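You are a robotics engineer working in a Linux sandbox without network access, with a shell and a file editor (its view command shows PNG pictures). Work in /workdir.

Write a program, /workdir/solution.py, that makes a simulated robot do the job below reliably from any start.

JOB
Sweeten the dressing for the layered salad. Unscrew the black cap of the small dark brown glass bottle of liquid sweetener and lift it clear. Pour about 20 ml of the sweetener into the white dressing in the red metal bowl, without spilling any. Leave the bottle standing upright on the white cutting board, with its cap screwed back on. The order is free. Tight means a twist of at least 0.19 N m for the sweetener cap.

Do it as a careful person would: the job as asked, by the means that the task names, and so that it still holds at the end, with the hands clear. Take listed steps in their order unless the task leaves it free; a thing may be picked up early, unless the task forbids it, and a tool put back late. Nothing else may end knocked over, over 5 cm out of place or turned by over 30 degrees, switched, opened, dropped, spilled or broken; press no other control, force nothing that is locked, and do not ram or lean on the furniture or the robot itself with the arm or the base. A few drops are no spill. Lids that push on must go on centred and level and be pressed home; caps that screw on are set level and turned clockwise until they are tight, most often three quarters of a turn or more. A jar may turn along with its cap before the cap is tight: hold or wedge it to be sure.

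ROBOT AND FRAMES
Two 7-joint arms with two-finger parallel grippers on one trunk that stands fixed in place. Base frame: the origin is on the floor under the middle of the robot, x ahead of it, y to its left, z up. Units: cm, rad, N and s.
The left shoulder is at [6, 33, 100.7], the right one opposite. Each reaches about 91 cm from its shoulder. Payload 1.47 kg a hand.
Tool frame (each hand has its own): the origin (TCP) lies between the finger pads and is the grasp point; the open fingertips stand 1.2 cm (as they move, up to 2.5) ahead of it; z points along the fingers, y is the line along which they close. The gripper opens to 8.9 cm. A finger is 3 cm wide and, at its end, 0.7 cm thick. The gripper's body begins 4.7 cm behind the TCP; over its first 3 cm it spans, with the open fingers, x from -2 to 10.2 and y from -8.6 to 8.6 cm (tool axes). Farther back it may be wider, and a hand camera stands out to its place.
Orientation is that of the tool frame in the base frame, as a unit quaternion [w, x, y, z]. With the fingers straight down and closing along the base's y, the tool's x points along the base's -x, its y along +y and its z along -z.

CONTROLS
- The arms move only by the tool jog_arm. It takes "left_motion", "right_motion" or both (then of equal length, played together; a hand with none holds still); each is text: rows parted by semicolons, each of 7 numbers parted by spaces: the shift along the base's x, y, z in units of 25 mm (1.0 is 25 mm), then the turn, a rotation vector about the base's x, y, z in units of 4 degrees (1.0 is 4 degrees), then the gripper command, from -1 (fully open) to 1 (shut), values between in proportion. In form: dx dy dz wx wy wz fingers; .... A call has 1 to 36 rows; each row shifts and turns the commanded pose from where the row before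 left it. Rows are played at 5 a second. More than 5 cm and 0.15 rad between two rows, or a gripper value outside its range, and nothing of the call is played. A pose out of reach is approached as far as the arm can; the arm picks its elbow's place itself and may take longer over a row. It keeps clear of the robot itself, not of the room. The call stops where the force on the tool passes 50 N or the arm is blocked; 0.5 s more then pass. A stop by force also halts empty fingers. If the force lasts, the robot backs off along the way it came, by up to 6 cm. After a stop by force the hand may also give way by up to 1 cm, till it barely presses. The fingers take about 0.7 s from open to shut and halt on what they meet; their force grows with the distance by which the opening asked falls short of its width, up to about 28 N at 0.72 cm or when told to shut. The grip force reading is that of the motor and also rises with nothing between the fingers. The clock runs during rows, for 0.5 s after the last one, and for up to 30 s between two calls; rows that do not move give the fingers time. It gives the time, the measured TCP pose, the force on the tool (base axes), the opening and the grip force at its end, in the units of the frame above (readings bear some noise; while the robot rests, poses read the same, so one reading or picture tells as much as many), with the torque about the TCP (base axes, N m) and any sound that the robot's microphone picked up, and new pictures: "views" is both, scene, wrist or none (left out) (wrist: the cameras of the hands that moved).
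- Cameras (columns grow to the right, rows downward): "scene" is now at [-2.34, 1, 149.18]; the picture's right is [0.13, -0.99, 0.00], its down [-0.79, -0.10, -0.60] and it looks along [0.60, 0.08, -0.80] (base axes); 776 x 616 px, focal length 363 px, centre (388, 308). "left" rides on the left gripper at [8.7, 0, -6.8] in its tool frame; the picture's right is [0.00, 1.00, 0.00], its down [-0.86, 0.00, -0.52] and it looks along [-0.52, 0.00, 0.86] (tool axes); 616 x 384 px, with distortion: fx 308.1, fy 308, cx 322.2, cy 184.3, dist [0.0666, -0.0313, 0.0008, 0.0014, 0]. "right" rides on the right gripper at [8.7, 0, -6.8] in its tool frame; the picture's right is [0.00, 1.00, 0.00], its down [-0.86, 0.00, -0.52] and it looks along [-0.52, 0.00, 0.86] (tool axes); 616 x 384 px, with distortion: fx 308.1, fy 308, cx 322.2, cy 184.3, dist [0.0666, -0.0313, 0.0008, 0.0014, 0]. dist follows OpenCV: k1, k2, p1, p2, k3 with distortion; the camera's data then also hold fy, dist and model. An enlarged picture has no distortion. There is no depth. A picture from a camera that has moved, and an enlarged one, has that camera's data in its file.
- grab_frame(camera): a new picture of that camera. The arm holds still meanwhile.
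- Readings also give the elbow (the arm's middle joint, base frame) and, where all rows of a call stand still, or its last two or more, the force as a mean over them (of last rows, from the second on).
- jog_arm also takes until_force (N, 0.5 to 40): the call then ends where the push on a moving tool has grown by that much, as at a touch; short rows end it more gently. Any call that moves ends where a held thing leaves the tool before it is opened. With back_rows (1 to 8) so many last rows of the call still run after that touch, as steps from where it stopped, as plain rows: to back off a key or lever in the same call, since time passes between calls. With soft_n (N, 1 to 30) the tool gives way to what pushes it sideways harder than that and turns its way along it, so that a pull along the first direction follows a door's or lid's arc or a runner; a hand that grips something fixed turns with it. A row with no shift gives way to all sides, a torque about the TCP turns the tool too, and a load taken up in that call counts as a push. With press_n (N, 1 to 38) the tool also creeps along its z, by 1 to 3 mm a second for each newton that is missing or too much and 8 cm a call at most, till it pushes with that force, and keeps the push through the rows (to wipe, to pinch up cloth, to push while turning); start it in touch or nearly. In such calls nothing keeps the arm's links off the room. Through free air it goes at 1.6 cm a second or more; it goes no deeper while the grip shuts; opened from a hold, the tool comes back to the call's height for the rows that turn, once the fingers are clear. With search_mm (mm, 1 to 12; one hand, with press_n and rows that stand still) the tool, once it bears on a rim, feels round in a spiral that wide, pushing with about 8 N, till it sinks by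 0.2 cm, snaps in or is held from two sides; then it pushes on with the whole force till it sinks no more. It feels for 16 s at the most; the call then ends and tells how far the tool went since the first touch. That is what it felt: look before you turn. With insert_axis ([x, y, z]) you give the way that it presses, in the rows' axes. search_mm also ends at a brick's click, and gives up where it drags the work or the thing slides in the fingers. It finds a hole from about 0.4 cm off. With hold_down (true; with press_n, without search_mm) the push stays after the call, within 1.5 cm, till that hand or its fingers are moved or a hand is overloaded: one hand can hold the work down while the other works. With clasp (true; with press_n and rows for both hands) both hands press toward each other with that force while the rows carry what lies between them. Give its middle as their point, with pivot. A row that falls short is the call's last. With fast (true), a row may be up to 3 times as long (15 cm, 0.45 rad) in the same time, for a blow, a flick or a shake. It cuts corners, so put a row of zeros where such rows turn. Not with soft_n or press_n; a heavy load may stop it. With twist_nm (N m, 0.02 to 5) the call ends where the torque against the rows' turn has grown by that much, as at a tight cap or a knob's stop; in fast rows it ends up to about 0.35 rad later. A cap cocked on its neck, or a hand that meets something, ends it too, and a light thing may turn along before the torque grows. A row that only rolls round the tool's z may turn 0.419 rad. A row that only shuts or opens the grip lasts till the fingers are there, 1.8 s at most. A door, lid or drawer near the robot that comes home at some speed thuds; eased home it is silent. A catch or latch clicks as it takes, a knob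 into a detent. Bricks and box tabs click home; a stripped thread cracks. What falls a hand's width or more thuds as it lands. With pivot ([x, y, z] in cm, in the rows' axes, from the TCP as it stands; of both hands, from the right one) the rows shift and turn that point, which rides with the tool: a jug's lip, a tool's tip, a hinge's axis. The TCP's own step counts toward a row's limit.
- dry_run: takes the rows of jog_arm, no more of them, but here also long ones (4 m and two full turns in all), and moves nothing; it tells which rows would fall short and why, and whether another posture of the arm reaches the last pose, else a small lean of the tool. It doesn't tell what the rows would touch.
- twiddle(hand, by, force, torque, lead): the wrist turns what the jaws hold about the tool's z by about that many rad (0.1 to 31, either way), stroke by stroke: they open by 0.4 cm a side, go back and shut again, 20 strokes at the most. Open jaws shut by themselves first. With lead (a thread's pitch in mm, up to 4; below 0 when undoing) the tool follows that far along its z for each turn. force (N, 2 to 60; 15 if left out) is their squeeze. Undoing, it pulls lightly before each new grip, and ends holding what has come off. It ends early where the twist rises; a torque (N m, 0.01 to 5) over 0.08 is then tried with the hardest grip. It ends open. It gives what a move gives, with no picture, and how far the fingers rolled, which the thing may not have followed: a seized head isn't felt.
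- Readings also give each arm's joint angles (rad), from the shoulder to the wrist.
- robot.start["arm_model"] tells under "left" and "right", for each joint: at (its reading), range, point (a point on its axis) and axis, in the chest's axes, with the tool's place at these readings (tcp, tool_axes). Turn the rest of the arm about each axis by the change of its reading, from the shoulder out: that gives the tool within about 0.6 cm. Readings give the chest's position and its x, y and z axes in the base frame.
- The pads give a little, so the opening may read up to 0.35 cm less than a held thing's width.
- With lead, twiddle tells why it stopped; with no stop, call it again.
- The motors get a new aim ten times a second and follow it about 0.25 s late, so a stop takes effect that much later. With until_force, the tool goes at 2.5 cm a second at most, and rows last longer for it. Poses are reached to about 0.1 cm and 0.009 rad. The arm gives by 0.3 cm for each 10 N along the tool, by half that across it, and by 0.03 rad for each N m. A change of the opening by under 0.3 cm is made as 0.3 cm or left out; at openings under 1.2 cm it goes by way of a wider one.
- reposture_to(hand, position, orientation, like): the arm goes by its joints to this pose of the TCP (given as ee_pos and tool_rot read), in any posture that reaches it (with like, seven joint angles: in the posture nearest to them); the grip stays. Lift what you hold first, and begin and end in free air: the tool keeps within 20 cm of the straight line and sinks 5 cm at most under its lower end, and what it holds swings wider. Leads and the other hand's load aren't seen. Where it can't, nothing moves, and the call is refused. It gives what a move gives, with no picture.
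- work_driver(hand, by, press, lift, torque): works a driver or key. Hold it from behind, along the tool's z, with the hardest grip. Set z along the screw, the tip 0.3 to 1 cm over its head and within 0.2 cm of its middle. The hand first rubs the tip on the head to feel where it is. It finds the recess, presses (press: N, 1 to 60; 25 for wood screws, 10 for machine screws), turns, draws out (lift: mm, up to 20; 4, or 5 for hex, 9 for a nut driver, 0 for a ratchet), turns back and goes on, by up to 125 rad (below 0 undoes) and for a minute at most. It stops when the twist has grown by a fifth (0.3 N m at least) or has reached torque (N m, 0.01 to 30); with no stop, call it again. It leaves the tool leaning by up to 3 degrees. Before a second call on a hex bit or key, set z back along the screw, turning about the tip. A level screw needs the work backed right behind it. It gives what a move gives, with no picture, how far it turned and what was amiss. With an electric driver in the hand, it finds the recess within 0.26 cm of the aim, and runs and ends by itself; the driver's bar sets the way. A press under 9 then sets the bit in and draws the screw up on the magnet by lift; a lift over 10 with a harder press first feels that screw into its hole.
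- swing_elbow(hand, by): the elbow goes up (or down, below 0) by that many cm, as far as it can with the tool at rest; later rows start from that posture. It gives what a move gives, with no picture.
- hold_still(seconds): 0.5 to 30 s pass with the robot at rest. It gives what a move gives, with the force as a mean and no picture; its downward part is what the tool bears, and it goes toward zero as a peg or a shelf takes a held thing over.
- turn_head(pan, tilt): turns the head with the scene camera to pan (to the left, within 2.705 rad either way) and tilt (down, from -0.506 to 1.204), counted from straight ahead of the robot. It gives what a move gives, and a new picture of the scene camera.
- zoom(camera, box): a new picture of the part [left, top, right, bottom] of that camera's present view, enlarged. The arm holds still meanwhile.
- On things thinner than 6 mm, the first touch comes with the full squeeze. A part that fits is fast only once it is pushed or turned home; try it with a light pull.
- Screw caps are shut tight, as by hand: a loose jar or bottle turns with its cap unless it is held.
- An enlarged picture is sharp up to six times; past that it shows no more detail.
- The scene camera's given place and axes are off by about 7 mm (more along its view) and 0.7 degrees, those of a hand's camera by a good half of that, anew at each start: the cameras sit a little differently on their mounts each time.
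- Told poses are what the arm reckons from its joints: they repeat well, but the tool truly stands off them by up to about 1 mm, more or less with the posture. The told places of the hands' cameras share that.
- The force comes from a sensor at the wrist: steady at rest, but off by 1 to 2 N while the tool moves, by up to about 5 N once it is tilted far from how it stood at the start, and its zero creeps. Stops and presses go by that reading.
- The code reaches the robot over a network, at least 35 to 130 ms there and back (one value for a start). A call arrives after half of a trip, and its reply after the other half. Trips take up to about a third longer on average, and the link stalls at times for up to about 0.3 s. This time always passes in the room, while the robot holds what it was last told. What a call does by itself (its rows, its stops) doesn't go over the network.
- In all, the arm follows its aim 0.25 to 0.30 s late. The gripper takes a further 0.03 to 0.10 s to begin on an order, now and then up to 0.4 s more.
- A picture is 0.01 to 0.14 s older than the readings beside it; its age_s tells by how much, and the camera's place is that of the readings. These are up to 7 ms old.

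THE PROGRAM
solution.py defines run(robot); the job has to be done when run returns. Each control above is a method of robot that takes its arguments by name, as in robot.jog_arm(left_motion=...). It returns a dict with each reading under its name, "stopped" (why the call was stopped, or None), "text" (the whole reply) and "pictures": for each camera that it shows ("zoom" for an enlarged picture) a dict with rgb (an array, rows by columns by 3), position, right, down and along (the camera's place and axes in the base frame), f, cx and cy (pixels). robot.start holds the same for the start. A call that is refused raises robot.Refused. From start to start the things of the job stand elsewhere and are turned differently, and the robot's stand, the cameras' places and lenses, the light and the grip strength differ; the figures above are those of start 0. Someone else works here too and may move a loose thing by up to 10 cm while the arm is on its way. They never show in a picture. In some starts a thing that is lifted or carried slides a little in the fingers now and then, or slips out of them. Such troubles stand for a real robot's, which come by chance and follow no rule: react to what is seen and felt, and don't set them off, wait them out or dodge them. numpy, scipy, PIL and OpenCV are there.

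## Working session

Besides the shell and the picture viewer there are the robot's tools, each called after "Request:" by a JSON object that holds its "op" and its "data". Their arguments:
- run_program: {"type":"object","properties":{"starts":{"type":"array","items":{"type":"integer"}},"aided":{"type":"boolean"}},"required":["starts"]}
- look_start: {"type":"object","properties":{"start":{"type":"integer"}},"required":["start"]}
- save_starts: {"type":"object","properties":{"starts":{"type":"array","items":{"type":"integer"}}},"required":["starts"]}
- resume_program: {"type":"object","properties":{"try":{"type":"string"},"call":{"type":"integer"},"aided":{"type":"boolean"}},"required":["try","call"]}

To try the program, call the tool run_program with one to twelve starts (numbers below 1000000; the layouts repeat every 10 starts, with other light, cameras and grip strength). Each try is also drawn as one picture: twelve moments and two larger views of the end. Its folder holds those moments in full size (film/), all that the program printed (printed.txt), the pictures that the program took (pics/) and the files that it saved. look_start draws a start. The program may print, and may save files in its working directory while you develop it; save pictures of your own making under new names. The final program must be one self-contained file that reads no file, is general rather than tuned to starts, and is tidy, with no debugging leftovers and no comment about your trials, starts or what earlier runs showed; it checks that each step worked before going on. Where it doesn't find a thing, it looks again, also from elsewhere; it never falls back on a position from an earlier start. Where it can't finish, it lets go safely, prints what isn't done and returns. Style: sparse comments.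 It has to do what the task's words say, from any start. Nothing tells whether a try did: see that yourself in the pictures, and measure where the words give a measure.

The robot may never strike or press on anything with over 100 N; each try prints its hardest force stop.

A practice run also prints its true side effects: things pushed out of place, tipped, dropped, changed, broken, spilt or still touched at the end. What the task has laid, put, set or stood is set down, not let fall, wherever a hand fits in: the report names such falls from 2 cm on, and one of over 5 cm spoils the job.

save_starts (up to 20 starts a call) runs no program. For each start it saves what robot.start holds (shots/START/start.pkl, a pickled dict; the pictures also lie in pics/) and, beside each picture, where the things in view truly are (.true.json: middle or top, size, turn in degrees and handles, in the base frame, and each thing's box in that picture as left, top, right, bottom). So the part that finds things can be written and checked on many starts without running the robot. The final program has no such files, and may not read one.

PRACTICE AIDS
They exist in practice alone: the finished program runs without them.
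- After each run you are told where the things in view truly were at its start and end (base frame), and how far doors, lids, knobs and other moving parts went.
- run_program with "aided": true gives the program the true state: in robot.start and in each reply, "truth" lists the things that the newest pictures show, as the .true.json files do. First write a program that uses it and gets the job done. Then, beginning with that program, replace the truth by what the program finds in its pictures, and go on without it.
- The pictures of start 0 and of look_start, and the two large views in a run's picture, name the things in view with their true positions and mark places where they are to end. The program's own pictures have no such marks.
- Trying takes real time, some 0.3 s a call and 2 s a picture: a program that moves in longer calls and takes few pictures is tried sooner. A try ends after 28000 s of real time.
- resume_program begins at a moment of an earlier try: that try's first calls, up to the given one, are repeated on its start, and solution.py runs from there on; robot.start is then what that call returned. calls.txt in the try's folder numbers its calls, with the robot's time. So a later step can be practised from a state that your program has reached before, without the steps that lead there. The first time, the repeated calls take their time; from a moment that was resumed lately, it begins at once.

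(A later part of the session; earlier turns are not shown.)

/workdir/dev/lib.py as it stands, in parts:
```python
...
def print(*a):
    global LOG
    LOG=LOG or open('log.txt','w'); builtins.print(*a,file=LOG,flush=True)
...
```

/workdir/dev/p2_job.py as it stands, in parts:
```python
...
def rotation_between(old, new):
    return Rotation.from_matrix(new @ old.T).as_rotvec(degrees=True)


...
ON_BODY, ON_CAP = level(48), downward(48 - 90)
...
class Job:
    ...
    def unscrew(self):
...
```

```bash
cd /workdir; grep -A5 twiddle runs/018_start21/calls.txt | tr '\n' ';'; echo; grep -A5 twiddle runs/021_start8/calls.txt | tr '\n' ';'; cat > dev/x1.py <<'E'

def run(robot):
    job=Job(robot); h=job.left; h.opening=0; job.right.opening=0; L=h.readings
    call=h.call
    def c(control,**k):
        r=call(control,**k); print(r['time_s'],h.position,L['left_joint angles'],np.round(rotation_between(ON_CAP,h.axes)),r['text'][:150].split('time_s')[0].strip()); return r
    h.call=c
    print(L['left_joint angles'])
    job.foot=np.array([41.9,8.1,104.1])
    job.unscrew()
E
cd dev; cat p1_see.py p2_job.py x1.py > ../solution.py
```

```text
31 73.7 s twiddle;32 76.3 s jog_arm;33 80.6 s jog_arm;34 87.5 s jog_arm;35 87.5 s grab_frame;36 90.1 s jog_arm;--;186 221.8 s twiddle;187 224.0 s jog_arm;188 226.8 s jog_arm;189 227.7 s jog_arm;190 229.7 s jog_arm;191 250.0 s twiddle;192 252.6 s jog_arm;193 256.0 s jog_arm;194 256.8 s jog_arm;195 258.9 s jog_arm;196 260.7 s jog_arm;
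85 170.7 s twiddle;86 172.8 s jog_arm;87 175.1 s jog_arm;88 179.4 s jog_arm;89 186.2 s jog_arm;90 186.4 s grab_frame;--;126 296.9 s twiddle;127 299.2 s jog_arm;128 302.1 s jog_arm;129 303.0 s jog_arm;130 305.1 s jog_arm;131 325.6 s twiddle;132 328.3 s jog_arm;133 331.6 s jog_arm;134 332.6 s jog_arm;135 334.7 s jog_arm;136 352.3 s twiddle;137 354.4 s jog_arm;138 356.8 s jog_arm;139 360.9 s jog_arm;140 366.1 s jog_arm;141 367.0 s jog_arm;
```

Request:
{"op": "resume_program", "data": {"try": "021_start8", "call": 135}}

```text
start 8: the program crashed; ended at 367 s after 6 calls; force stops 0; side effects: sweetener is still touched; sweetener/cap is still touched; picture: runs/023_start8/film.png
truly, at the start (base frame, cm): sweetener bottle middle [53.0, 3.0, 96.5], turned 0.0 degrees; steel bowl middle [45.6, -19.1, 95.8], turned -92.0 degrees; cutting board middle [46.1, 28.4, 91.9], turned 12.0 degrees; sweetener cap middle [53.0, 3.0, 99.1], turned 0.0 degrees
truly, at the end (base frame, cm): sweetener bottle middle [41.8, 8.1, 108.7], turned -4.0 degrees; steel bowl middle [45.6, -19.1, 95.8], turned -92.0 degrees; cutting board middle [46.1, 28.4, 91.9], turned 12.0 degrees; sweetener cap middle [42.0, 8.1, 121.5], turned 104.0 degrees; jar lid middle [69.5, 11.0, 92.2], turned 0.0 degrees; spoon middle [68.5, 2.5, 92.3], turned 4.0 degrees; measure drawer middle [53.0, -2.5, 75.4], slid to 0.0 (shut 0.0, open 38.0); lettuce scrap middle [57.7, 35.3, 91.5], turned 30.0 degrees; lettuce scrap middle [57.0, 37.0, 91.5], turned 100.0 degrees; lettuce scrap middle [43.5, 42.0, 92.5], turned 25.0 degrees; lettuce scrap middle [50.2, 42.0, 92.5], turned 110.0 degrees
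truly, parts that move: measure drawer slides from 0 (shut) to 380 (open) mm: 0 at the start, 0 to 0 on the way, 0 at the end; kitchen scale tare button slides from 0 (shut) to 2 (open) mm: -0 at the start, -0 to -0 on the way, -0 at the end
[-0.614, 0.901, 2.105, 1.543, -0.836, 2.0, -2.587]
352.3 [ 41.79   8.05 116.13] [-1.45, 0.173, 2.185, 1.58, -0.14, 1.663, 2.276] [ -0.   0. -49.] 
354.4 [ 41.76   8.08 118.17] [-1.44, 0.133, 2.154, 1.492, -0.108, 1.723, 2.248] [ -0.   0. -49.] 
356.8 [ 41.91   8.06 125.55] [-1.597, -0.187, 1.984, 1.059, 0.19, 2.002, 2.021] [ -0.   0. -49.] 
360.9 [ 41.94   7.99 125.56] [-1.761, -0.138, 2.238, 1.063, 0.112, 1.99, -0.23] [ -0.  -0. 179.] 
366.1 [ 41.94   8.08 125.6 ] [-2.149, -0.096, 2.707, 1.07, 0.038, 1.983, -3.058] [ 0. -0. 14.] 
367.0 [ 41.93   8.05 125.57] [-2.145, -0.096, 2.705, 1.07, 0.038, 1.983, -3.075] [ 0. -0. 13.] 
Traceback (most recent call last):
  File "solution.py", line 701, in run
    job.unscrew()
    ~~~~~~~~~~~^^
  File "solution.py", line 452, in unscrew
    self.unwind(wrist)
    ~~~~~~~~~~~^^^^^^^
  File "solution.py", line 442, in unwind
    left.move(left.position, ON_CAP, spin=8)
    ~~~~~~~~~^^^^^^^^^^^^^^^^^^^^^^^^^^^^^^^
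  File "solution.py", line 262, in move
    raise Trouble(f'the {self.name} hand does not reach {np.round(position)}')
<run_path>.Trouble: the left hand does not reach [ 42.   8. 126.]
```

```bash
cd /workdir/dev; ls; cat mk.sh; cat p1_see.py
```

```text
calib.py
e1.py
e2.py
e3.py
e4.py
e5.py
e6.py
e7.py
e8.py
e9.py
lev.py
lib.py
m.png
mk.sh
p1_see.py
p2_job.py
p3_debug.py
p4_weigh.py
p5_faults.py
prof.py
see0.py
slides.py
t1.py
t10.py
t11.py
t2.py
t3.py
t4.py
t5.py
t6.py
t7.py
t8.py
t9.py
tools.py
v1.py
v2.py
vol.py
weigh.py
x1.py
#!/bin/bash
cd /workdir/dev
if [ "$1" = final ]; then cat p1_see.py p2_job.py > ../solution.py; else cat p1_see.py p2_job.py p3_debug.py "$@" > ../solution.py; fi
python -c "import ast;ast.parse(open('../solution.py').read())" && wc -l ../solution.py
"""Unscrew the sweetener bottle, pour about 20 ml into the dressing, cap it and stand it on the board.

The left hand lifts the bottle by its cap and passes it to the right hand, unscrews the cap and
keeps it. The right hand pours. Lengths are in cm, angles in degrees unless they say otherwise.
"""
import cv2
import numpy as np
from scipy.spatial.transform import Rotation

X, Y, Z = np.eye(3)

COUNTER = 91.4
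WORKTOP = (25, 85, -45, 60)  # x and y limits of the search

# (height, radius) of the dark parts of the bottle, from the upper edge of its label on
SHOULDER = [(6.53, 2.41), (7.1, 2.36), (7.4, 2.21), (7.8, 1.83), (8.2, 1.5), (8.63, 1.04)]
OPEN_BOTTLE = SHOULDER + [(10.1, 1.03)]
CAPPED_BOTTLE = SHOULDER + [(8.65, 1.36), (10.4, 1.36), (10.42, 0.64), (11.1, 0.6), (12.2, 0.66),
                            (12.7, 0.48), (13.1, 0.05)]
MOUTH, MOUTH_RADIUS = 10.1, 0.85
BOWL_RIM, BOWL_RADIUS, DRESSING, DRESSING_RADIUS = 8.9, 10.1, 3.6, 7.0
BOARD_HALF, BOARD_TOP = np.array([11.0, 15.5]), 1.0


def unit(v):
    return v / (np.linalg.norm(v, axis=-1, keepdims=True) + 1e-9)


def turn(axis, degrees):
    return Rotation.from_rotvec(np.radians(degrees) * axis).as_matrix()


def circle(count):
    angles = np.arange(count) * 2 * np.pi / count
    return np.c_[np.cos(angles), np.sin(angles), np.zeros(count)]


# A shape takes the camera's place in the thing's own frame and gives points on the edges seen
# from there, each with the direction toward the lighter side.

def turned_outline(profile, eye, count=45):
    away, high = np.hypot(eye[0], eye[1]), eye[2]
    h = np.linspace(profile[0][0], profile[-1][0], 160)
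    r = np.minimum(np.interp(h, *np.transpose(profile)), 0.9 * away)
    # Cast every ring onto the plane through the axis and keep the widest one at each level.
    ends = high + (h - high) * away / (away + np.outer([-1, 1], r))
    level = np.linspace(ends.min() + 1e-3, ends.max() - 1e-3, 400)
    scale = np.clip((level[:, None] - high) / (h - high + 1e-9), 0.1, 10)
    x = away * (1 - 1 / scale)
    y = np.sqrt(np.maximum(r * r - x * x, 0))
    ring = (y * scale).argmax(1)
    x, y, scale = (a[np.arange(len(level)), ring] for a in (x, y, scale))
    u, v = y * scale, level * away / np.hypot(away, high - h.mean())
    length = np.r_[0, np.cumsum(np.hypot(np.diff(u), np.diff(v)))]
    keep = np.searchsorted(length, np.linspace(0, length[-1], count)).clip(0, len(v) - 1)
    toward = unit(eye * [1, 1, 0])
    across = np.cross(Z, toward)
    up = unit(np.cross(eye - h.mean() * Z, across))
    spine = np.outer(x[keep], toward) + np.outer(h[ring[keep]], Z)
    du, dv = np.gradient(u[keep]), np.gradient(v[keep])
    return (np.vstack([spine + np.outer(y[keep], s * across) for s in (1, -1)]),
            np.vstack([unit(np.outer(dv, s * across) - np.outer(du, up)) for s in (1, -1)]))


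def capped_bottle(eye):
    return turned_outline(CAPPED_BOTTLE, eye)


def shoulder(eye):
    return turned_outline(SHOULDER, eye)


def open_bottle(eye):
    points, normals = turned_outline(OPEN_BOTTLE, eye)
    ring = circle(24)
    return np.vstack([points, MOUTH_RADIUS * ring + MOUTH * Z]), np.vstack([normals, ring])


def dressing(eye):
    """The part of the dressing's surface that the bowl's rim leaves in view."""
    scale = (eye[2] - DRESSING) / (eye[2] - BOWL_RIM)
    window, reach = eye * [1, 1, 0] * (1 - scale), BOWL_RADIUS * scale
    ring = circle(48)
    offset = DRESSING_RADIUS * ring - window
    hidden = np.linalg.norm(offset, axis=1, keepdims=True) > reach
    points = np.where(hidden, window + reach * unit(offset), DRESSING_RADIUS * ring)
    return points + DRESSING * Z, -np.where(hidden, unit(offset), ring)


def board(eye):
    along = np.linspace(-0.92, 0.92, 14)
    sides = [(s * a, b) for a, b in ((X, Y), (Y, X)) for s in (1, -1)]
    points = np.vstack([out + np.outer(along, b) for out, b in sides]) * np.r_[BOARD_HALF, 0]
    return points + BOARD_TOP * Z, np.repeat([-out for out, _ in sides], len(along), axis=0)


class View:
    """A picture in which shapes are fitted. A pose is a thing's foot and its rotation vector."""

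    def __init__(self, picture):
        self.camera = picture
        self.eye = np.asarray(picture['position'], float)
        self.axes = np.array([picture[k] for k in ('right', 'down', 'along')], float)
        rgb = cv2.GaussianBlur(picture['rgb'].astype(np.float32), (0, 0), 0.9)
        self.red, self.green, self.blue = (np.log(c + 0.15 * c.mean() + 1) for c in cv2.split(rgb))

    def pixels(self, points):
        camera = self.camera
        x, y, depth = np.moveaxis((points - self.eye) @ self.axes.T, -1, 0)
        x, y = x / np.maximum(depth, 0.01), y / np.maximum(depth, 0.01)
        if camera.get('dist') is not None:
            k1, k2, p1, p2 = camera['dist'][:4]
            r2 = np.minimum(x * x + y * y, 2)
            k = 1 + k1 * r2 + k2 * r2 * r2
            x, y = (x * k + 2 * p1 * x * y + p2 * (r2 + 2 * x * x),
                    y * k + 2 * p2 * x * y + p1 * (r2 + 2 * y * y))
        return np.stack([camera['cx'] + camera['f'] * x,
                         camera['cy'] + camera.get('fy', camera['f']) * y], -1)

    def sample(self, layer, points):
        return cv2.remap(layer, self.pixels(points).astype(np.float32), None, cv2.INTER_LINEAR,
                         borderValue=np.nan)

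    def score(self, shape, layer, poses, gap):
        """How clearly the shape's edges show, from -1 to 1, at each of some neighbouring poses."""
        turns = Rotation.from_rotvec(poses[:, 3:]).as_matrix()
        middle = poses.mean(0)
        points, normals = shape(Rotation.from_rotvec(-middle[3:]).apply(self.eye - middle[:3]))
        light, dark = (self.sample(layer, poses[:, None, :3] + (points + s * normals) @ turns.transpose(0, 2, 1))
                       for s in (gap, -gap))
        return np.nan_to_num(np.tanh((light - dark) / 0.5)).mean(1)

    def refine(self, shape, layer, pose, freedom, gaps, rounds=12):
        """Narrows down the best pose within the rows of freedom. Gives it with its score."""
        random = np.random.default_rng(0)
        spread = ident = np.eye(len(freedom))
        for gap in np.geomspace(*gaps, rounds):
            steps = random.multivariate_normal(np.zeros(len(freedom)), spread, 160 * len(freedom))
            best = steps[np.argsort(self.score(shape, layer, pose + steps @ freedom, gap))[-len(steps) // 16:]]
            pose = pose + best.mean(0) @ freedom
            spread = best.T @ best / len(best) + ident * (0.05 * gap / gaps[0]) ** 2
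        return pose, self.score(shape, layer, pose[None], (gaps[0] + gaps[1]) / 2)[0]

    def search(self, shape, layer, area, height, step, yaws=(0,), keep=4):
        """The best few poses of an upright thing in the area, refined, the best one first."""
        tile = np.mgrid[0:10:step, 0:10:step].reshape(2, -1).T
        found = []
        for x in np.arange(area[0], area[1], 10):
            for y in np.arange(area[2], area[3], 10):
                for yaw in np.radians(yaws):
                    poses = np.c_[tile + (x, y), np.tile([height, 0, 0, yaw], (len(tile), 1))]
                    scores = self.score(shape, layer, poses, 0.8 * step)
                    found.append((poses[scores.argmax()], scores.max()))
        freedom = np.diag([step, step, 0, 0, 0, 0.08])[[0, 1, 5] if len(yaws) > 1 else [0, 1]]
        found = [self.refine(shape, layer, pose, freedom, (0.8 * step, 0.4 * step), 5)
                 for pose, _ in sorted(found, key=lambda f: -f[1])[:keep]]
        return sorted(found, key=lambda f: -f[1])
```

```bash
cd /workdir/dev; cat p2_job.py
```

```text
def around(foot):
    return foot[0] - 15, foot[0] + 15, foot[1] - 15, foot[1] + 15


def apart(a, b):
    return np.hypot(a[0] - b[0], a[1] - b[1])


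def spot_bottle(view):
    pose, score = view.search(capped_bottle, view.red, WORKTOP, COUNTER + 0.5, 0.5, keep=6)[0]
    return pose if score > 0.68 else None


def spot_board(view):
    pose, score = view.search(board, view.blue, WORKTOP, COUNTER, 2, range(0, 180, 10))[0]
    return pose if score > 0.76 else None


def spot_bowl(view, area=WORKTOP):
    """A smooth white surface in a bowl that is red outside but not inside."""
    for pose, score in view.search(dressing, view.blue, area, COUNTER, 1.25, keep=8):
        foot = pose[:3]
        edge = dressing(view.eye - foot)[0]
        rings = foot + edge.mean(0) + np.multiply.outer([0.2, 0.45, 0.7], edge - edge.mean(0))
        rough = np.median(np.nan_to_num(np.abs(np.diff(view.sample(view.blue, rings))), nan=1))
        toward = unit((view.eye - foot) * [1, 1, 0])
        wall = np.multiply.outer([9.6, 9.2], [turn(Z, a) @ toward for a in range(-40, 41, 10)])
        outside, inside = (np.median(view.sample(view.red - view.green, foot + s * wall + 6.5 * Z))
                           for s in (1, -1))
        if score > 0.6 and rough < 0.025 and outside - inside > 0.3:
            return pose
    return None


class Trouble(Exception):
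    """A step did not work."""


def downward(heading, lean=0):
    """Tool axes with the fingers down, leaning out toward the heading."""
    return turn(Z, heading) @ turn(Y, -lean) @ np.diag([-1.0, 1, -1])


def level(heading, rise=5):
    """Tool axes with the fingers along the heading and the camera on top."""
    return turn(Z, heading) @ turn(Y, -rise) @ np.column_stack([Z, -Y, X])


def rotation_between(old, new):
    return Rotation.from_matrix(new @ old.T).as_rotvec(degrees=True)


class Hand:
    def __init__(self, robot, readings, name):
        self.robot, self.readings, self.name = robot, readings, name
        self.opening = 8.9

    @property
    def position(self):
        return np.array(self.readings[self.name + '_ee_pos'], float)

    @property
    def axes(self):
        return Rotation.from_quat(np.roll(self.readings[self.name + '_tool_rot'], -1)).as_matrix()

    @property
    def wrist(self):
        return np.degrees(self.readings[self.name + '_joint angles'][6])

    def holds(self, width):
        return self.opening == 0 and abs(self.readings[self.name + '_width'] - width) < 0.4

    def picture(self):
        return self.robot.grab_frame(camera=self.name)['pictures'][self.name]

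    def call(self, control, **arguments):
        reply = control(**arguments)
        self.readings.update(reply)
        return reply

    def play(self, count, shift=np.zeros(3), rotation=np.zeros(3), **options):
        """Makes a shift and a rotation in so many rows. Tells whether it was stopped."""
        row = ' '.join(f'{v:.5f}' for v in (*shift / 2.5 / count, *rotation / 4 / count,
                                            1 - 2 * self.opening / 8.9))
        for done in range(0, count, 36):
            motion = {self.name + '_motion': '; '.join([row] * min(36, count - done))}
            if self.call(self.robot.jog_arm, **motion, **options)['stopped']:
                return True
        return False

    def head_for(self, position, axes, step, spin, **options):
        shift, rotation = position - self.position, rotation_between(self.axes, axes)
        count = int(max(np.linalg.norm(shift) / step, np.linalg.norm(rotation) / spin)) + 1
        return self.play(count, shift, rotation, **options)

    def move(self, position, axes, step=2.5, spin=6):
        for _ in range(2):
            if self.head_for(position, axes, step, spin):
                raise Trouble(f'the {self.name} arm met something')
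            if (np.linalg.norm(position - self.position) < 0.5
                    and np.linalg.norm(rotation_between(self.axes, axes)) < 2):
                return
        raise Trouble(f'the {self.name} hand does not reach {np.round(position)}')

    def feel(self, position, axes, force, step):
        """Moves till the hand touches something. Tells whether it did."""
        return self.head_for(position, axes, step, 2, until_force=force)

    def fingers(self, opening):
        self.opening = opening
        self.play(5)

    def reposture(self, position, axes, like):
        quaternion = np.roll(Rotation.from_matrix(axes).as_quat(), 1)
        self.call(self.robot.reposture_to, hand=self.name, position=position.tolist(),
                  orientation=quaternion.tolist(), like=like)


LEFT_PARK = np.array([29.0, 42, 121]), downward(-20)
RIGHT_PARK = np.array([29.0, -42, 121]), downward(20)
LEFT_LOOKOUTS = [(np.array([38.0, y, 124]), downward(-20)) for y in (25, 0)] + [LEFT_PARK]
RIGHT_READY = np.array([38.0, -14, 116]), level(30, -5)
RIGHT_READY_JOINTS = [0.5, -0.1, 0.2, 2.9, 0, -1.3, 0]
LEFT_SHOULDER, RIGHT_SHOULDER = (6, 33), (6, -33)

# Where both hands work on the bottle, they close at right angles, so that each centres it one way.
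MEETING = np.array([42.0, 8, 104])
ON_BODY, ON_CAP = level(48), downward(48 - 90)
AHEAD, ACROSS = turn(Z, 48)[:, :2].T
BODY_WIDTH, CAP_WIDTH, CAP_FREE = 4.78, 2.72, 4.5
BODY_GRIP, CAP_GRIP, COLLAR_TOUCH = 3.5, 11.4, 12.8  # heights of a TCP over the bottle's foot
CAP_LIFT = 10  # takes the dropper under the cap out of the bottle
CAP_TURN, CAP_TORQUE, PITCH_MM = 4.0, 0.32, 3  # least rad from the thread's start to tight; N m

# How far the held bottle's pose is sought: it slides and leans between the right hand's pads.
LEANS = [np.radians(2) * np.r_[np.cross(7 * Z, axis), axis] for axis in (ACROSS, AHEAD)]
SLIDES = np.array([np.r_[0.5 * Z, 0, 0, 0], LEANS[0], np.r_[0.4 * AHEAD, 0, 0, 0], np.r_[0.1 * ACROSS, 0, 0, 0]])
ANY_POSE = np.vstack([0.5 * np.eye(6)[:3], LEANS])

# The tilt at which the flow begins, and how much more of it then lets out 20 ml
DOSE = (60, 68, 74, 82, 90), (13.0, 8.2, 6.3, 6.25, 6.8)
MOUTH_BOX = [110, 20, 400, 200]  # in the right hand's picture


def cap_grip(foot, axes):
    return foot + (CAP_GRIP - 1.3) * Z - 1.3 * axes[:, 2]


class Job:
    def __init__(self, robot):
        readings = dict(robot.start)
        self.robot = robot
        self.left, self.right = Hand(robot, readings, 'left'), Hand(robot, readings, 'right')
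        self.cap_is_off = False
        self.board = self.bowl = None
        self.foot = self.hold = None  # the bottle's foot and the right TCP, once that hand has it
        self.hold_camera = self.first_seen = None

    def find(self, name, spot, hand, lookouts):
        """Looks with the head and with a hand, which goes from one lookout to the next."""
        for lookout in [None] + lookouts:
            if lookout:
                hand.move(*lookout)
            for pan in (0, -0.3, 0.3, None):
                picture = (hand.picture() if pan is None
                           else self.robot.turn_head(pan=pan, tilt=0.8)['pictures']['scene'])
                pose = spot(View(picture))
                if pose is not None:
                    return pose
        raise Trouble(f'the {name} was not found')

    def find_bottle(self):
        return self.find('bottle', spot_bottle, self.left, LEFT_LOOKOUTS)[:3]

    def find_board(self):
        self.board = self.find('cutting board', spot_board, self.left, LEFT_LOOKOUTS)
        return self.board[:3] + BOARD_TOP * Z

    def survey(self):
        self.left.move(*LEFT_PARK, step=4.5)
        self.right.move(*RIGHT_PARK, step=4.5)
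        self.find_board()
        self.bowl = self.find('bowl', spot_bowl, self.left, LEFT_LOOKOUTS)[:3]

    def on_board(self, foot, margin=0):
        offset = Rotation.from_rotvec(-self.board[3:]).apply(foot - self.board[:3])
        return all(np.abs(offset[:2]) < BOARD_HALF - margin)

    def grounded(self, foot):
        return np.r_[foot[:2], COUNTER + BOARD_TOP * self.on_board(foot)]

    def close_look(self, foot):
        view = View(self.left.picture())
        pose = view.search(capped_bottle, view.red, around(foot), foot[2], 0.4, keep=3)[0][0]
        pose, score = view.refine(capped_bottle, view.red, pose, 0.4 * np.eye(6)[:3], (0.3, 0.07))
        return self.grounded(pose[:3]) if score > 0.5 else None

    def reach_for_cap(self, foot):
        """Brings the open left fingers round the cap's collar. Tells whether that worked."""
        left = self.left
        left.opening = 6
        axes = downward(48 - 90, 25 if apart(foot, LEFT_SHOULDER) > 48 else 0)
        for back in (15, 6, 6, 6):
            left.move(cap_grip(foot, axes) - back * axes[:, 2], axes, step=3)
            aim, foot = foot, self.close_look(foot)
            if foot is None:
                return False
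            if back == 6 and apart(aim, foot) < 1:
                break
        left.move(cap_grip(foot, axes) - 6 * axes[:, 2], axes)
        if left.feel(cap_grip(foot, axes), axes, 5, 0.5):
            return False
        seen = self.close_look(foot)
        return seen is not None and apart(seen, foot) < 1.3

    def pick(self):
        left = self.left
        for _ in range(4):
            if self.reach_for_cap(self.grounded(self.find_bottle())):
                left.fingers(0)
                if left.holds(CAP_WIDTH):
                    left.move(left.position + 3 * Z, left.axes, step=1)
                if left.holds(CAP_WIDTH):
                    return
            self.withdraw_left()
        raise Trouble('the bottle could not be picked up')

    def withdraw_left(self):
        left = self.left
        left.fingers(5)
        left.move(left.position + 8 * Z, left.axes, step=2)
        left.move(*LEFT_PARK)

    def pass_to_right(self):
        left, right = self.left, self.right
        left.move(cap_grip(MEETING, left.axes), left.axes, step=2)
        right.reposture(*RIGHT_READY, RIGHT_READY_JOINTS)
        grip = MEETING + BODY_GRIP * Z - 0.3 * AHEAD
        right.move(grip - 9 * ON_BODY[:, 2], ON_BODY)
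        view = View(right.picture())
        pose, score = view.refine(shoulder, view.red, np.r_[MEETING, 0, 0, 0],
                                  np.c_[[ACROSS, 0.4 * Z], np.zeros((2, 3))], (0.5, 0.1))
        if score > 0.4:
            grip += 0.65 * ACROSS * ((pose[:3] - MEETING) @ ACROSS)
        right.move(grip - 6 * ON_BODY[:, 2], ON_BODY)
        if left.holds(CAP_WIDTH) and not right.feel(grip, ON_BODY, 5, 0.5):
            right.fingers(0)
        if not right.holds(BODY_WIDTH):
            self.withdraw_right()
            return False
        left.fingers(CAP_FREE)
        self.hold = right.position
        self.foot = MEETING + ACROSS * ((self.hold - MEETING) @ ACROSS)
        return True

    def withdraw_right(self):
        right = self.right
        right.fingers(8.9)
        right.move(right.position - 9 * right.axes[:, 2], right.axes)
        right.move(*RIGHT_READY)

    def take_collar(self):
        """Feels the collar's top with the left fingertips, then grips it. Gives the TCP's height."""
        left = self.left
        left.fingers(CAP_FREE)
        left.move(self.foot + (COLLAR_TOUCH + 1.7) * Z, ON_CAP, step=1.5)
        left.fingers(1.9)
        if not left.feel(self.foot + (COLLAR_TOUCH - 2.5) * Z, ON_CAP, 4, 0.15):
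            raise Trouble('the cap was not felt on the bottle')
        grip = np.r_[self.foot[:2], left.position[2] - COLLAR_TOUCH + CAP_GRIP]
        left.move(left.position + 0.4 * Z, ON_CAP)
        left.fingers(CAP_FREE)
        left.move(grip, ON_CAP, step=0.5)
        left.fingers(0)
        if not left.holds(CAP_WIDTH):
            raise Trouble('the left hand did not get hold of the cap')
        return grip[2]

    def unwind(self, wrist):
        """Turns the left hand back the way it came, to where its wrist had that angle."""
        left = self.left
        left.move(left.position, turn(Z, (wrist - left.wrist) / 2) @ left.axes, spin=8)
        left.move(left.position, ON_CAP, spin=8)

    def unscrew(self):
        left = self.left
        wrist = left.wrist
        for _ in range(3):
            reply = left.call(self.robot.twiddle, hand='left', by=-10, force=28, lead=-PITCH_MM)
            if 'come off' in (reply['stopped'] or '') and not left.feel(left.position + 2 * Z, left.axes, 6, 0.3):
                self.cap_is_off = True
                self.lift_cap()
                self.unwind(wrist)
                return
        left.fingers(CAP_FREE)
        self.unwind(wrist)
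        raise Trouble('the cap does not come off')

    def lift_cap(self):
        self.left.move(self.foot + (CAP_GRIP + CAP_LIFT) * Z, self.left.axes, step=1)

    def check_grips(self):
        if not (self.left.holds(CAP_WIDTH) and self.right.holds(BODY_WIDTH)):
            raise Trouble('the cap or the bottle has left the hand')

    def held_bottle(self, picture, guess, freedom):
        """The open bottle's pose, as it would be with the right hand where it first took it."""
        view = View({**self.hold_camera, 'rgb': picture['rgb']})
        starts = [guess + slide * SLIDES[0] + lean * SLIDES[1] for slide in (0, -2) for lean in (-1.5, 0, 1.5)]
        fits = [view.refine(open_bottle, view.red, start, freedom, (0.4, 0.04), 24) for start in starts]
        pose, score = max(fits, key=lambda fit: fit[1])
        return pose if score > 0.5 else None

    def open(self):
        self.survey()
        for _ in range(3):
            if not self.left.holds(CAP_WIDTH):
                self.pick()
            if self.pass_to_right():
                break
        else:
            raise Trouble('the right hand did not get hold of the bottle')
        self.foot[2] = self.take_collar() - CAP_GRIP
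        self.unscrew()
        self.hold_camera = self.right.picture()
        self.first_seen = self.held_bottle(self.hold_camera, np.r_[self.foot, 0, 0, 0], ANY_POSE)
        self.check_grips()

    def pouring(self, tilt):
        """The right hand's pose with the bottle rolled by that much, its mouth over the bowl."""
        outward = np.degrees(np.arctan2(*(self.bowl[:2] - RIGHT_SHOULDER)[::-1]))
        for heading in outward + np.arange(0, 60, 3):
            ahead, aside = turn(Z, heading)[:, :2].T
            position = self.bowl - 7.9 * aside - 0.3 * ahead
            if apart(position - 24.5 * ahead, RIGHT_SHOULDER) > 31:  # the arm folds no tighter
                break
        height = BOWL_RIM + np.interp(tilt, (0, 45, 66), (15.7, 11, 9.3))
        return position + height * Z, turn(ahead, -tilt) @ level(heading)

    def tilt(self):
        return np.degrees(np.arccos(np.clip(self.right.axes[2] @ ON_BODY[2], -1, 1)))

    def tilt_to(self, tilt, spin):
        self.right.move(*self.pouring(tilt), spin=spin)
        if not self.right.holds(BODY_WIDTH):
            raise Trouble('the bottle has left the hand')

    def aim_at_bowl(self):
        """Brings the bottle, half tilted, to where the bowl is now."""
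        lookouts = [(self.hold + [3, -14, 12], ON_BODY), (self.hold + [0, -30, 16], level(20))]
        self.tilt_to(45, 5)
        for _ in range(4):
            aim, self.bowl = self.bowl, self.find('bowl', spot_bowl, self.right, lookouts)[:3]
            self.tilt_to(45, 5)
            if apart(aim, self.bowl) < 2:
                return
        raise Trouble('the bowl does not stay in its place')

    def bowl_score(self):
        view = View(self.robot.grab_frame(camera='scene')['pictures']['scene'])
        return view.score(dressing, view.blue, np.r_[self.bowl, 0, 0, 0][None], 0.7)[0]

    def flows(self):
        """Falling drops make two pictures of the bottle's mouth differ."""
        a, b = (self.robot.zoom(camera='right', box=MOUTH_BOX)['pictures']['zoom']['rgb'].astype(np.float32)
                for _ in range(2))
        gain = np.sqrt(a.mean() / b.mean())
        change = (np.minimum(a / gain, 200) - np.minimum(b * gain, 200)).mean(2)
        return np.abs(cv2.GaussianBlur(change, (0, 0), 2.5)).max() > 50

    def tilt_till_it_flows(self):
        """Tilts on in small steps with an eye on the bowl. Gives the tilt at which the flow began."""
        self.aim_at_bowl()
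        self.tilt_to(58, 3)
        dry, least = self.tilt(), 0.5
        for tilt in np.r_[60:70:2, 70:77:1, 77:94:0.5]:
            self.tilt_to(tilt, 1)
            if self.bowl_score() < least:
                self.aim_at_bowl()
                self.tilt_to(dry - 1, 3)
                self.tilt_to(tilt, 1)
                least = min(0.5, self.bowl_score() - 0.2)
            if not self.flows():
                dry = self.tilt()
            elif self.flows():
                return (dry + self.tilt()) / 2
        raise Trouble('no sweetener was seen to flow')

    def pour(self):
        right = self.right
        if not (self.cap_is_off and right.holds(BODY_WIDTH)):
            raise Trouble('there is no open bottle in the hand')
        way = [(self.hold + shift, ON_BODY) for shift in ([0, 0, 0], [2, -10, 0], [3, -14, 9])]
        try:
            for pose in way[1:] + [self.pouring(0)]:
                right.move(*pose, step=2)
            onset = self.tilt_till_it_flows()
            goal = onset + np.interp(onset, *DOSE)
            self.tilt_to(goal - 1, 0.5)
            self.tilt_to(goal, 0.25)
            right.call(self.robot.hold_still, seconds=5)
        finally:
            if self.tilt() > 10:
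                way += [self.pouring(0), self.pouring(45)]
            for pose in way[::-1]:
                right.move(*pose, step=2, spin=5)

    def undo_slide(self):
        """Brings the bottle's mouth back under the cap, however it has slid in the fingers."""
        right = self.right
        position, rotation = self.hold, np.eye(3)
        now = None if self.first_seen is None else self.held_bottle(right.picture(), self.first_seen, SLIDES)
        if now is not None:
            before, after = (pose[:3] + Rotation.from_rotvec(pose[3:]).apply(MOUTH * Z)
                             for pose in (self.first_seen, now))
            lean = np.degrees((now - self.first_seen)[3:] @ ACROSS)
            rotation = turn(ACROSS, -lean * (abs(lean) > 1.5))
            position = before + rotation @ (self.hold - after)
        for _ in range(2):
            right.move(position, rotation @ ON_BODY, step=0.5, spin=1)

    def seat_cap(self):
        """Lowers the dropper into the bottle till the cap rests on its thread."""
        left = self.left
        seat = self.foot + (CAP_GRIP + 0.3) * Z
        left.move(np.r_[seat[:2], left.position[2]], ON_CAP)
        left.feel(seat - 2 * Z, ON_CAP, 3, 0.25)
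        for _ in range(4):
            if left.position[2] > seat[2] + 0.35:
                left.play(3, press_n=5, search_mm=7)
            if left.position[2] < seat[2] + 1.6 and self.take_collar() < seat[2] + 0.4:
                return True
        return False

    def tighten(self):
        """Tight is a cap that has gone its whole way and then resists twice at the same place."""
        left = self.left
        wrist, rolled = left.wrist, 0
        for _ in range(4):
            reply = left.call(self.robot.twiddle, hand='left', by=9, force=28, lead=PITCH_MM,
                              torque=CAP_TORQUE)
            left.opening = CAP_FREE
            self.unwind(wrist)
            left.move(np.r_[self.foot[:2], left.position[2]], ON_CAP)
            left.fingers(0)
            rolled += reply['fingers rolled']
            if 'twist' in (reply['stopped'] or '') and reply['fingers rolled'] < 0.6:
                return rolled > CAP_TURN
        return False

    def close(self):
        if not self.cap_is_off:
            return
        for _ in range(3):
            self.check_grips()
            self.undo_slide()
            if not self.seat_cap():
                self.lift_cap()
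            elif self.tighten():
                self.cap_is_off = False
                return
            else:
                self.unscrew()
        raise Trouble('the cap does not go on')

    def pass_to_left(self):
        left = self.left
        if not left.holds(CAP_WIDTH):
            self.take_collar()
        grip = left.position
        if not left.feel(grip + Z, ON_CAP, 5, 0.15):
            raise Trouble('the cap does not bear the bottle')
        left.move(grip, ON_CAP)
        self.withdraw_right()

    def set_down(self):
        left = self.left
        axes = left.axes
        for _ in range(4):
            place = cap_grip(self.find_board(), axes)
            if apart(place, left.position) < 1.5 and left.position[2] < place[2] + 5:
                break
            left.move(np.r_[place[:2], max(left.position[2] - 4, place[2] + 4)], axes, step=2)
            left.move(place + 4 * Z, axes, step=2)
        for _ in range(2):
            left.feel(place - 2 * Z, axes, 4, 0.25)
            if left.position[2] < place[2] + 0.8:
                break
        self.withdraw_left()

    def stand(self):
        if self.cap_is_off:
            raise Trouble('it is not capped')
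        if self.right.holds(BODY_WIDTH):
            self.pass_to_left()
        for _ in range(4):
            if self.left.holds(CAP_WIDTH):
                self.set_down()
            self.find_board()
            if self.on_board(self.find_bottle(), margin=4):
                return
            self.pick()
        raise Trouble('it does not stay on the board')

    def let_go(self):
        """Sets down what a failed step has left in the hands."""
        left, right = self.left, self.right
        if right.holds(BODY_WIDTH) and apart(left.position, self.foot) < 3 \
                and left.position[2] < self.foot[2] + CAP_GRIP + CAP_LIFT - 2:
            self.withdraw_left()
        elif left.holds(CAP_WIDTH):
            self.set_down()
        if right.holds(BODY_WIDTH):
            # At the board's near corner, tipped a little, the wrist clears the counter.
            axes = level(48, -5)
            place = self.find_board() + [-5, -9, BODY_GRIP]
            right.move(np.r_[place[:2], self.hold[2]], axes, step=2)
            right.feel(place - 2 * Z, axes, 4, 0.25)
            right.fingers(5.5)
            right.fingers(8.9)
            right.move(right.position - 8 * AHEAD + 2 * Z, axes)


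def run(robot):
    job = Job(robot)
    for name, step in (('unscrewing the cap', job.open), ('pouring the sweetener', job.pour),
                       ('screwing the cap back on', job.close),
                       ('standing the capped bottle on the board', job.stand), ('letting go', job.let_go)):
        try:
            step()
        except (Trouble, robot.Refused) as trouble:
            print(f'Not done: {name}, as {trouble}')
```

```bash
cd /workdir/dev; cat p3_debug.py; echo ------; cat p4_weigh.py; echo ------; cat p5_faults.py; echo -----; cat tools.py; ls ../runs
```

```text
# ---- development tail ----
import pickle, builtins, traceback, sys
np.set_printoptions(precision=2, suppress=True, linewidth=200)
LOG = open('log.txt', 'w')
def log(*a): builtins.print(*a, file=LOG, flush=True)
class Spy:
    def __init__(s, robot):
        s.r = robot; s.start = robot.start; s.Refused = robot.Refused; s.last = dict(robot.start); s.n = 0; s.obs = []; s.seen = {}; s.fresh = set()
        for t in robot.start.get('truth', []): s.seen[t['name']] = t
    def __getattr__(s, name):
        def call(**k):
            r = getattr(s.r, name)(**k); s.last.update(r); s.n += 1
            s.fresh = {t['name'] for t in r.get('truth', [])}
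            for t in r.get('truth', []): s.seen[t['name']] = t
            f = sys._getframe(1); chain = []
            while f:
                if isinstance(f.f_locals.get('self'), Job) and f.f_code.co_name[0] != '<' and f.f_code.co_name != 'wrapped': chain.append(f.f_code.co_name)
                f = f.f_back
            tag = chain[0] if chain else ''
            if name == 'hold_still': log('   held at tilt %.2f' % np.degrees(np.arccos(Hand(s, s.last, 'right').axes[2] @ ON_BODY[2])))
            if r.get('stopped'): log('   stop', s.n, tag, name, r['stopped'][:70], r.get('fingers rolled', ''), s.last['left_ee_pos'], s.last['left_force'])
            if 'sound' in r.get('text', '').lower() or 'hear' in r.get('text', '').lower(): log('SOUND', s.n, r['text'][-200:])
            for c, p in (r.get('pictures') or {}).items():
                q = dict(p); q['png'] = cv2.imencode('.png', q.pop('rgb'))[1]
                s.obs.append(dict(tag=tag, n=s.n, cam=c, pic=q, truth=dict(s.seen), **{h: (s.last[h + '_ee_pos'], s.last[h + '_tool_rot'], s.last[h + '_width']) for h in ('left', 'right')}))
            return r
        return call
def trace(name):
    inner = getattr(Job, name)
    def wrapped(self, *a):
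        out = inner(self, *a); spy = self.robot; L = spy.last
        s = '%-18s n=%d t=%.0f -> %s' % (name, spy.n, L['time_s'], out if not isinstance(out, float) else round(out, 2))
        if name in ('flows', 'bowl_score'): s += ' tilt %.2f' % self.tilt()
        elif name in ('close_look', 'find_bottle'): s += ' true %s' % spy.seen.get('sweetener bottle', {}).get('centre')
        elif name in ('aim_at_bowl', 'survey'): s += ' bowl %s true %s' % (self.bowl, spy.seen.get('steel bowl', {}).get('centre'))
        elif name == 'find_board': s += ' true %s' % spy.seen.get('cutting board', {}).get('centre')
        else:
            for hand, n in ((self.left, 'sweetener cap'), (self.right, 'sweetener bottle')):
                s += ' | %s %s w%.2f' % (hand.name[0], hand.position, L[hand.name + '_width'])
                t = spy.seen.get(n)
                if t: s += ' %s%s y%.0f t%s' % ('' if n in spy.fresh else '?', t['centre'], t['yaw'], t['tilt'])
        log(s); return out
    setattr(Job, name, wrapped)
for _n in ('survey find_bottle find_board close_look reach_for_cap pick pass_to_right take_collar unscrew held_bottle aim_at_bowl bowl_score flows '
           'tilt_till_it_flows pour undo_slide seat_cap tighten pass_to_left set_down').split(): trace(_n)
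plain_run = run
def run(robot):
    spy = Spy(robot)
    try:
        plain_run(spy)
    except Exception as e:
        log(traceback.format_exc()); print('EXC', repr(e)[:200])
    pickle.dump(spy.obs, open('obs.pkl', 'wb'))
------

def to_scale(spy, back):
    right = Hand(spy, spy.last, 'right')
    spy.turn_head(pan=0, tilt=0.8)
    B = np.array(spy.seen['sweetener bottle']['centre']); S = np.array(spy.seen['cutting board']['centre']) + [25, -85, 0]
    def pose(P, z):
        R = downward(np.degrees(np.arctan2(P[1] + 33, P[0] - 6)), 35)
        return np.array([P[0], P[1], z]) - 1.3 * R[:, 2], R
    right.opening = 5
    if not back: right.reposture(np.array([36., -14, 122]), downward(30, 20), [0.7, -0.3, 0, 1.4, 0, 2, -2.4])
    right.head_for(*pose(B, 111), 2.5, 6); right.head_for(*pose(B, 111), 2.5, 6); right.move(*pose(B, B[2] + 5), step=1.5); right.fingers(0)
    right.move(*pose(B, 106)); right.move(*pose([B[0] - 4, B[1] - 8], 113))
    for P in ([48, -32], S): right.move(*pose(P, 114), step=2)
    right.move(*pose(S, 105.5)); right.feel(*pose(S, 101.4), 4, .4); z = right.position[2] + 1.3 * right.axes[2, 2]
    right.fingers(4.5); right.fingers(4.5)
    v = View(spy.turn_head(pan=-0.6, tilt=0.7)['pictures']['scene']); u = v.pixels(np.array([S[0] - 7, S[1], 93.4]))
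    pic = spy.zoom(camera='scene', box=[int(u[0] - 34), int(u[1] - 26), int(u[0] + 34), int(u[1] + 26)])['pictures']['zoom']
    cv2.imwrite('scale_%s.png' % ('a' if back else 'b'), pic['rgb'][..., ::-1])
    if back:
        right.fingers(0)
        for P in (S, [52, -32], B): right.move(*pose(P, 114), step=2)
        right.move(*pose(B, 103.5)); right.feel(*pose(B, 100), 4, .3); right.fingers(5); right.move(*pose(B, 114))
    else: right.move(*pose(S, 114))
def run(robot):
    spy = Spy(robot)
    try:
        Hand(spy, spy.last, 'left').move(*LEFT_PARK, step=4.5)
        to_scale(spy, True)
        spy.start = dict(spy.last)
        plain_run(spy)
        to_scale(spy, False)
    except Exception as e:
        log(traceback.format_exc()); print('EXC', repr(e)[:200])
    pickle.dump(spy.obs, open('obs.pkl', 'wb'))
------

# ---- makes the program's own checks fail once, to exercise the retry branches ----
COUNT = {}
def nth(key):
    COUNT[key] = COUNT.get(key, 0) + 1; return COUNT[key]
_find = Job.find
def find(self, name, spot, hand, lookouts):
    k = nth(name + hand.name)
    skip = {('bottle', 'left', 1): 11, ('cutting board', 'left', 1): 7, ('bowl', 'left', 1): 11, ('bowl', 'right', 1): 11, ('cutting board', 'left', 2): 15}.get((name, hand.name, k), 0)
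    def blind(view):
        i = nth((name, hand.name, k)); pose = spot(view)
        if skip: log('   look', name, i, None if pose is None else pose[:2])
        return pose if i > skip else None
    return _find(self, name, blind, hand, lookouts)
Job.find = find
_close = Job.close_look
Job.close_look = lambda self, foot: None if nth('close') == 3 else _close(self, foot)
_holds = Hand.holds
Hand.holds = lambda self, w: False if self.name == 'right' and nth('rholds') == 1 else _holds(self, w)
_score = Job.bowl_score
def score(self):
    if nth('score') == 14: self.bowl = self.bowl + [3, 3, 0]
    return _score(self)
Job.bowl_score = score
_tighten = Job.tighten
Job.tighten = lambda self: _tighten(self) and nth('tighten') > 1
_on = Job.on_board
Job.on_board = lambda self, foot, margin=0: False if margin and nth('on') == 1 else _on(self, foot, margin)
-----
import json,glob,numpy as np
from PIL import Image,ImageDraw
def load(png):
    d=json.load(open(png[:-4]+'.json'))
    for k in('position','right','down','along','dist'):
        if k in d: d[k]=np.array(d[k])
    d['rgb']=np.array(Image.open(png).convert('RGB')); return d
def sheet(files,cols=3,w=520,gamma=0.65,out='/workdir/dev/m.png'):
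    ims=[]
    for f in files:
        im=Image.open(f).convert('RGB') if isinstance(f,str) else Image.fromarray(f)
        im=im.resize((w,int(im.height*w/im.width)),Image.LANCZOS).point(lambda v:int(255*(v/255)**gamma))
        if isinstance(f,str): ImageDraw.Draw(im).text((3,3),f.split('/')[-3][-9:]+' '+f.split('/')[-1][:-4],fill=(0,255,255))
        ims.append(im)
    rows=[ims[i:i+cols] for i in range(0,len(ims),cols)]
    W=Image.new('RGB',(w*cols,sum(max(i.height for i in r) for r in rows))); y=0
    for r in rows:
        for k,i in enumerate(r): W.paste(i,(k*w,y))
        y+=max(i.height for i in r)
    W.save(out)
def obs(d):
    import pickle,cv2
    o=pickle.load(open(d+'/obs.pkl','rb'))
    for x in o:
        p=x['pic']; p['rgb']=cv2.imdecode(p['png'],1)
        for k in('position','right','down','along'): p[k]=np.array(p[k])
    return o
if __name__=='__main__':
    import sys
    sheet(sys.argv[3:],int(sys.argv[1]),int(sys.argv[2]))
002_start0
003_start0
003_start1
003_start2
004_start0
004_start1
004_start2
004_start3
004_start4
004_start5
004_start6
004_start7
004_start8
004_start9
005_start0
006_start0
007_start0
008_start0
008_start10
008_start3
008_start7
009_start0
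010_start10
011_start10
012_start0
012_start8
013_start8
014_start8
015_start20
015_start21
015_start22
015_start23
015_start24
015_start25
015_start26
015_start27
015_start28
015_start29
016_start21
017_start21
018_start20
018_start21
019_start22
019_start23
019_start24
019_start25
019_start26
019_start27
020_start10
020_start11
020_start13
020_start16
020_start18
020_start19
020_start28
020_start29
021_start4
021_start8
022_start8
023_start8
```

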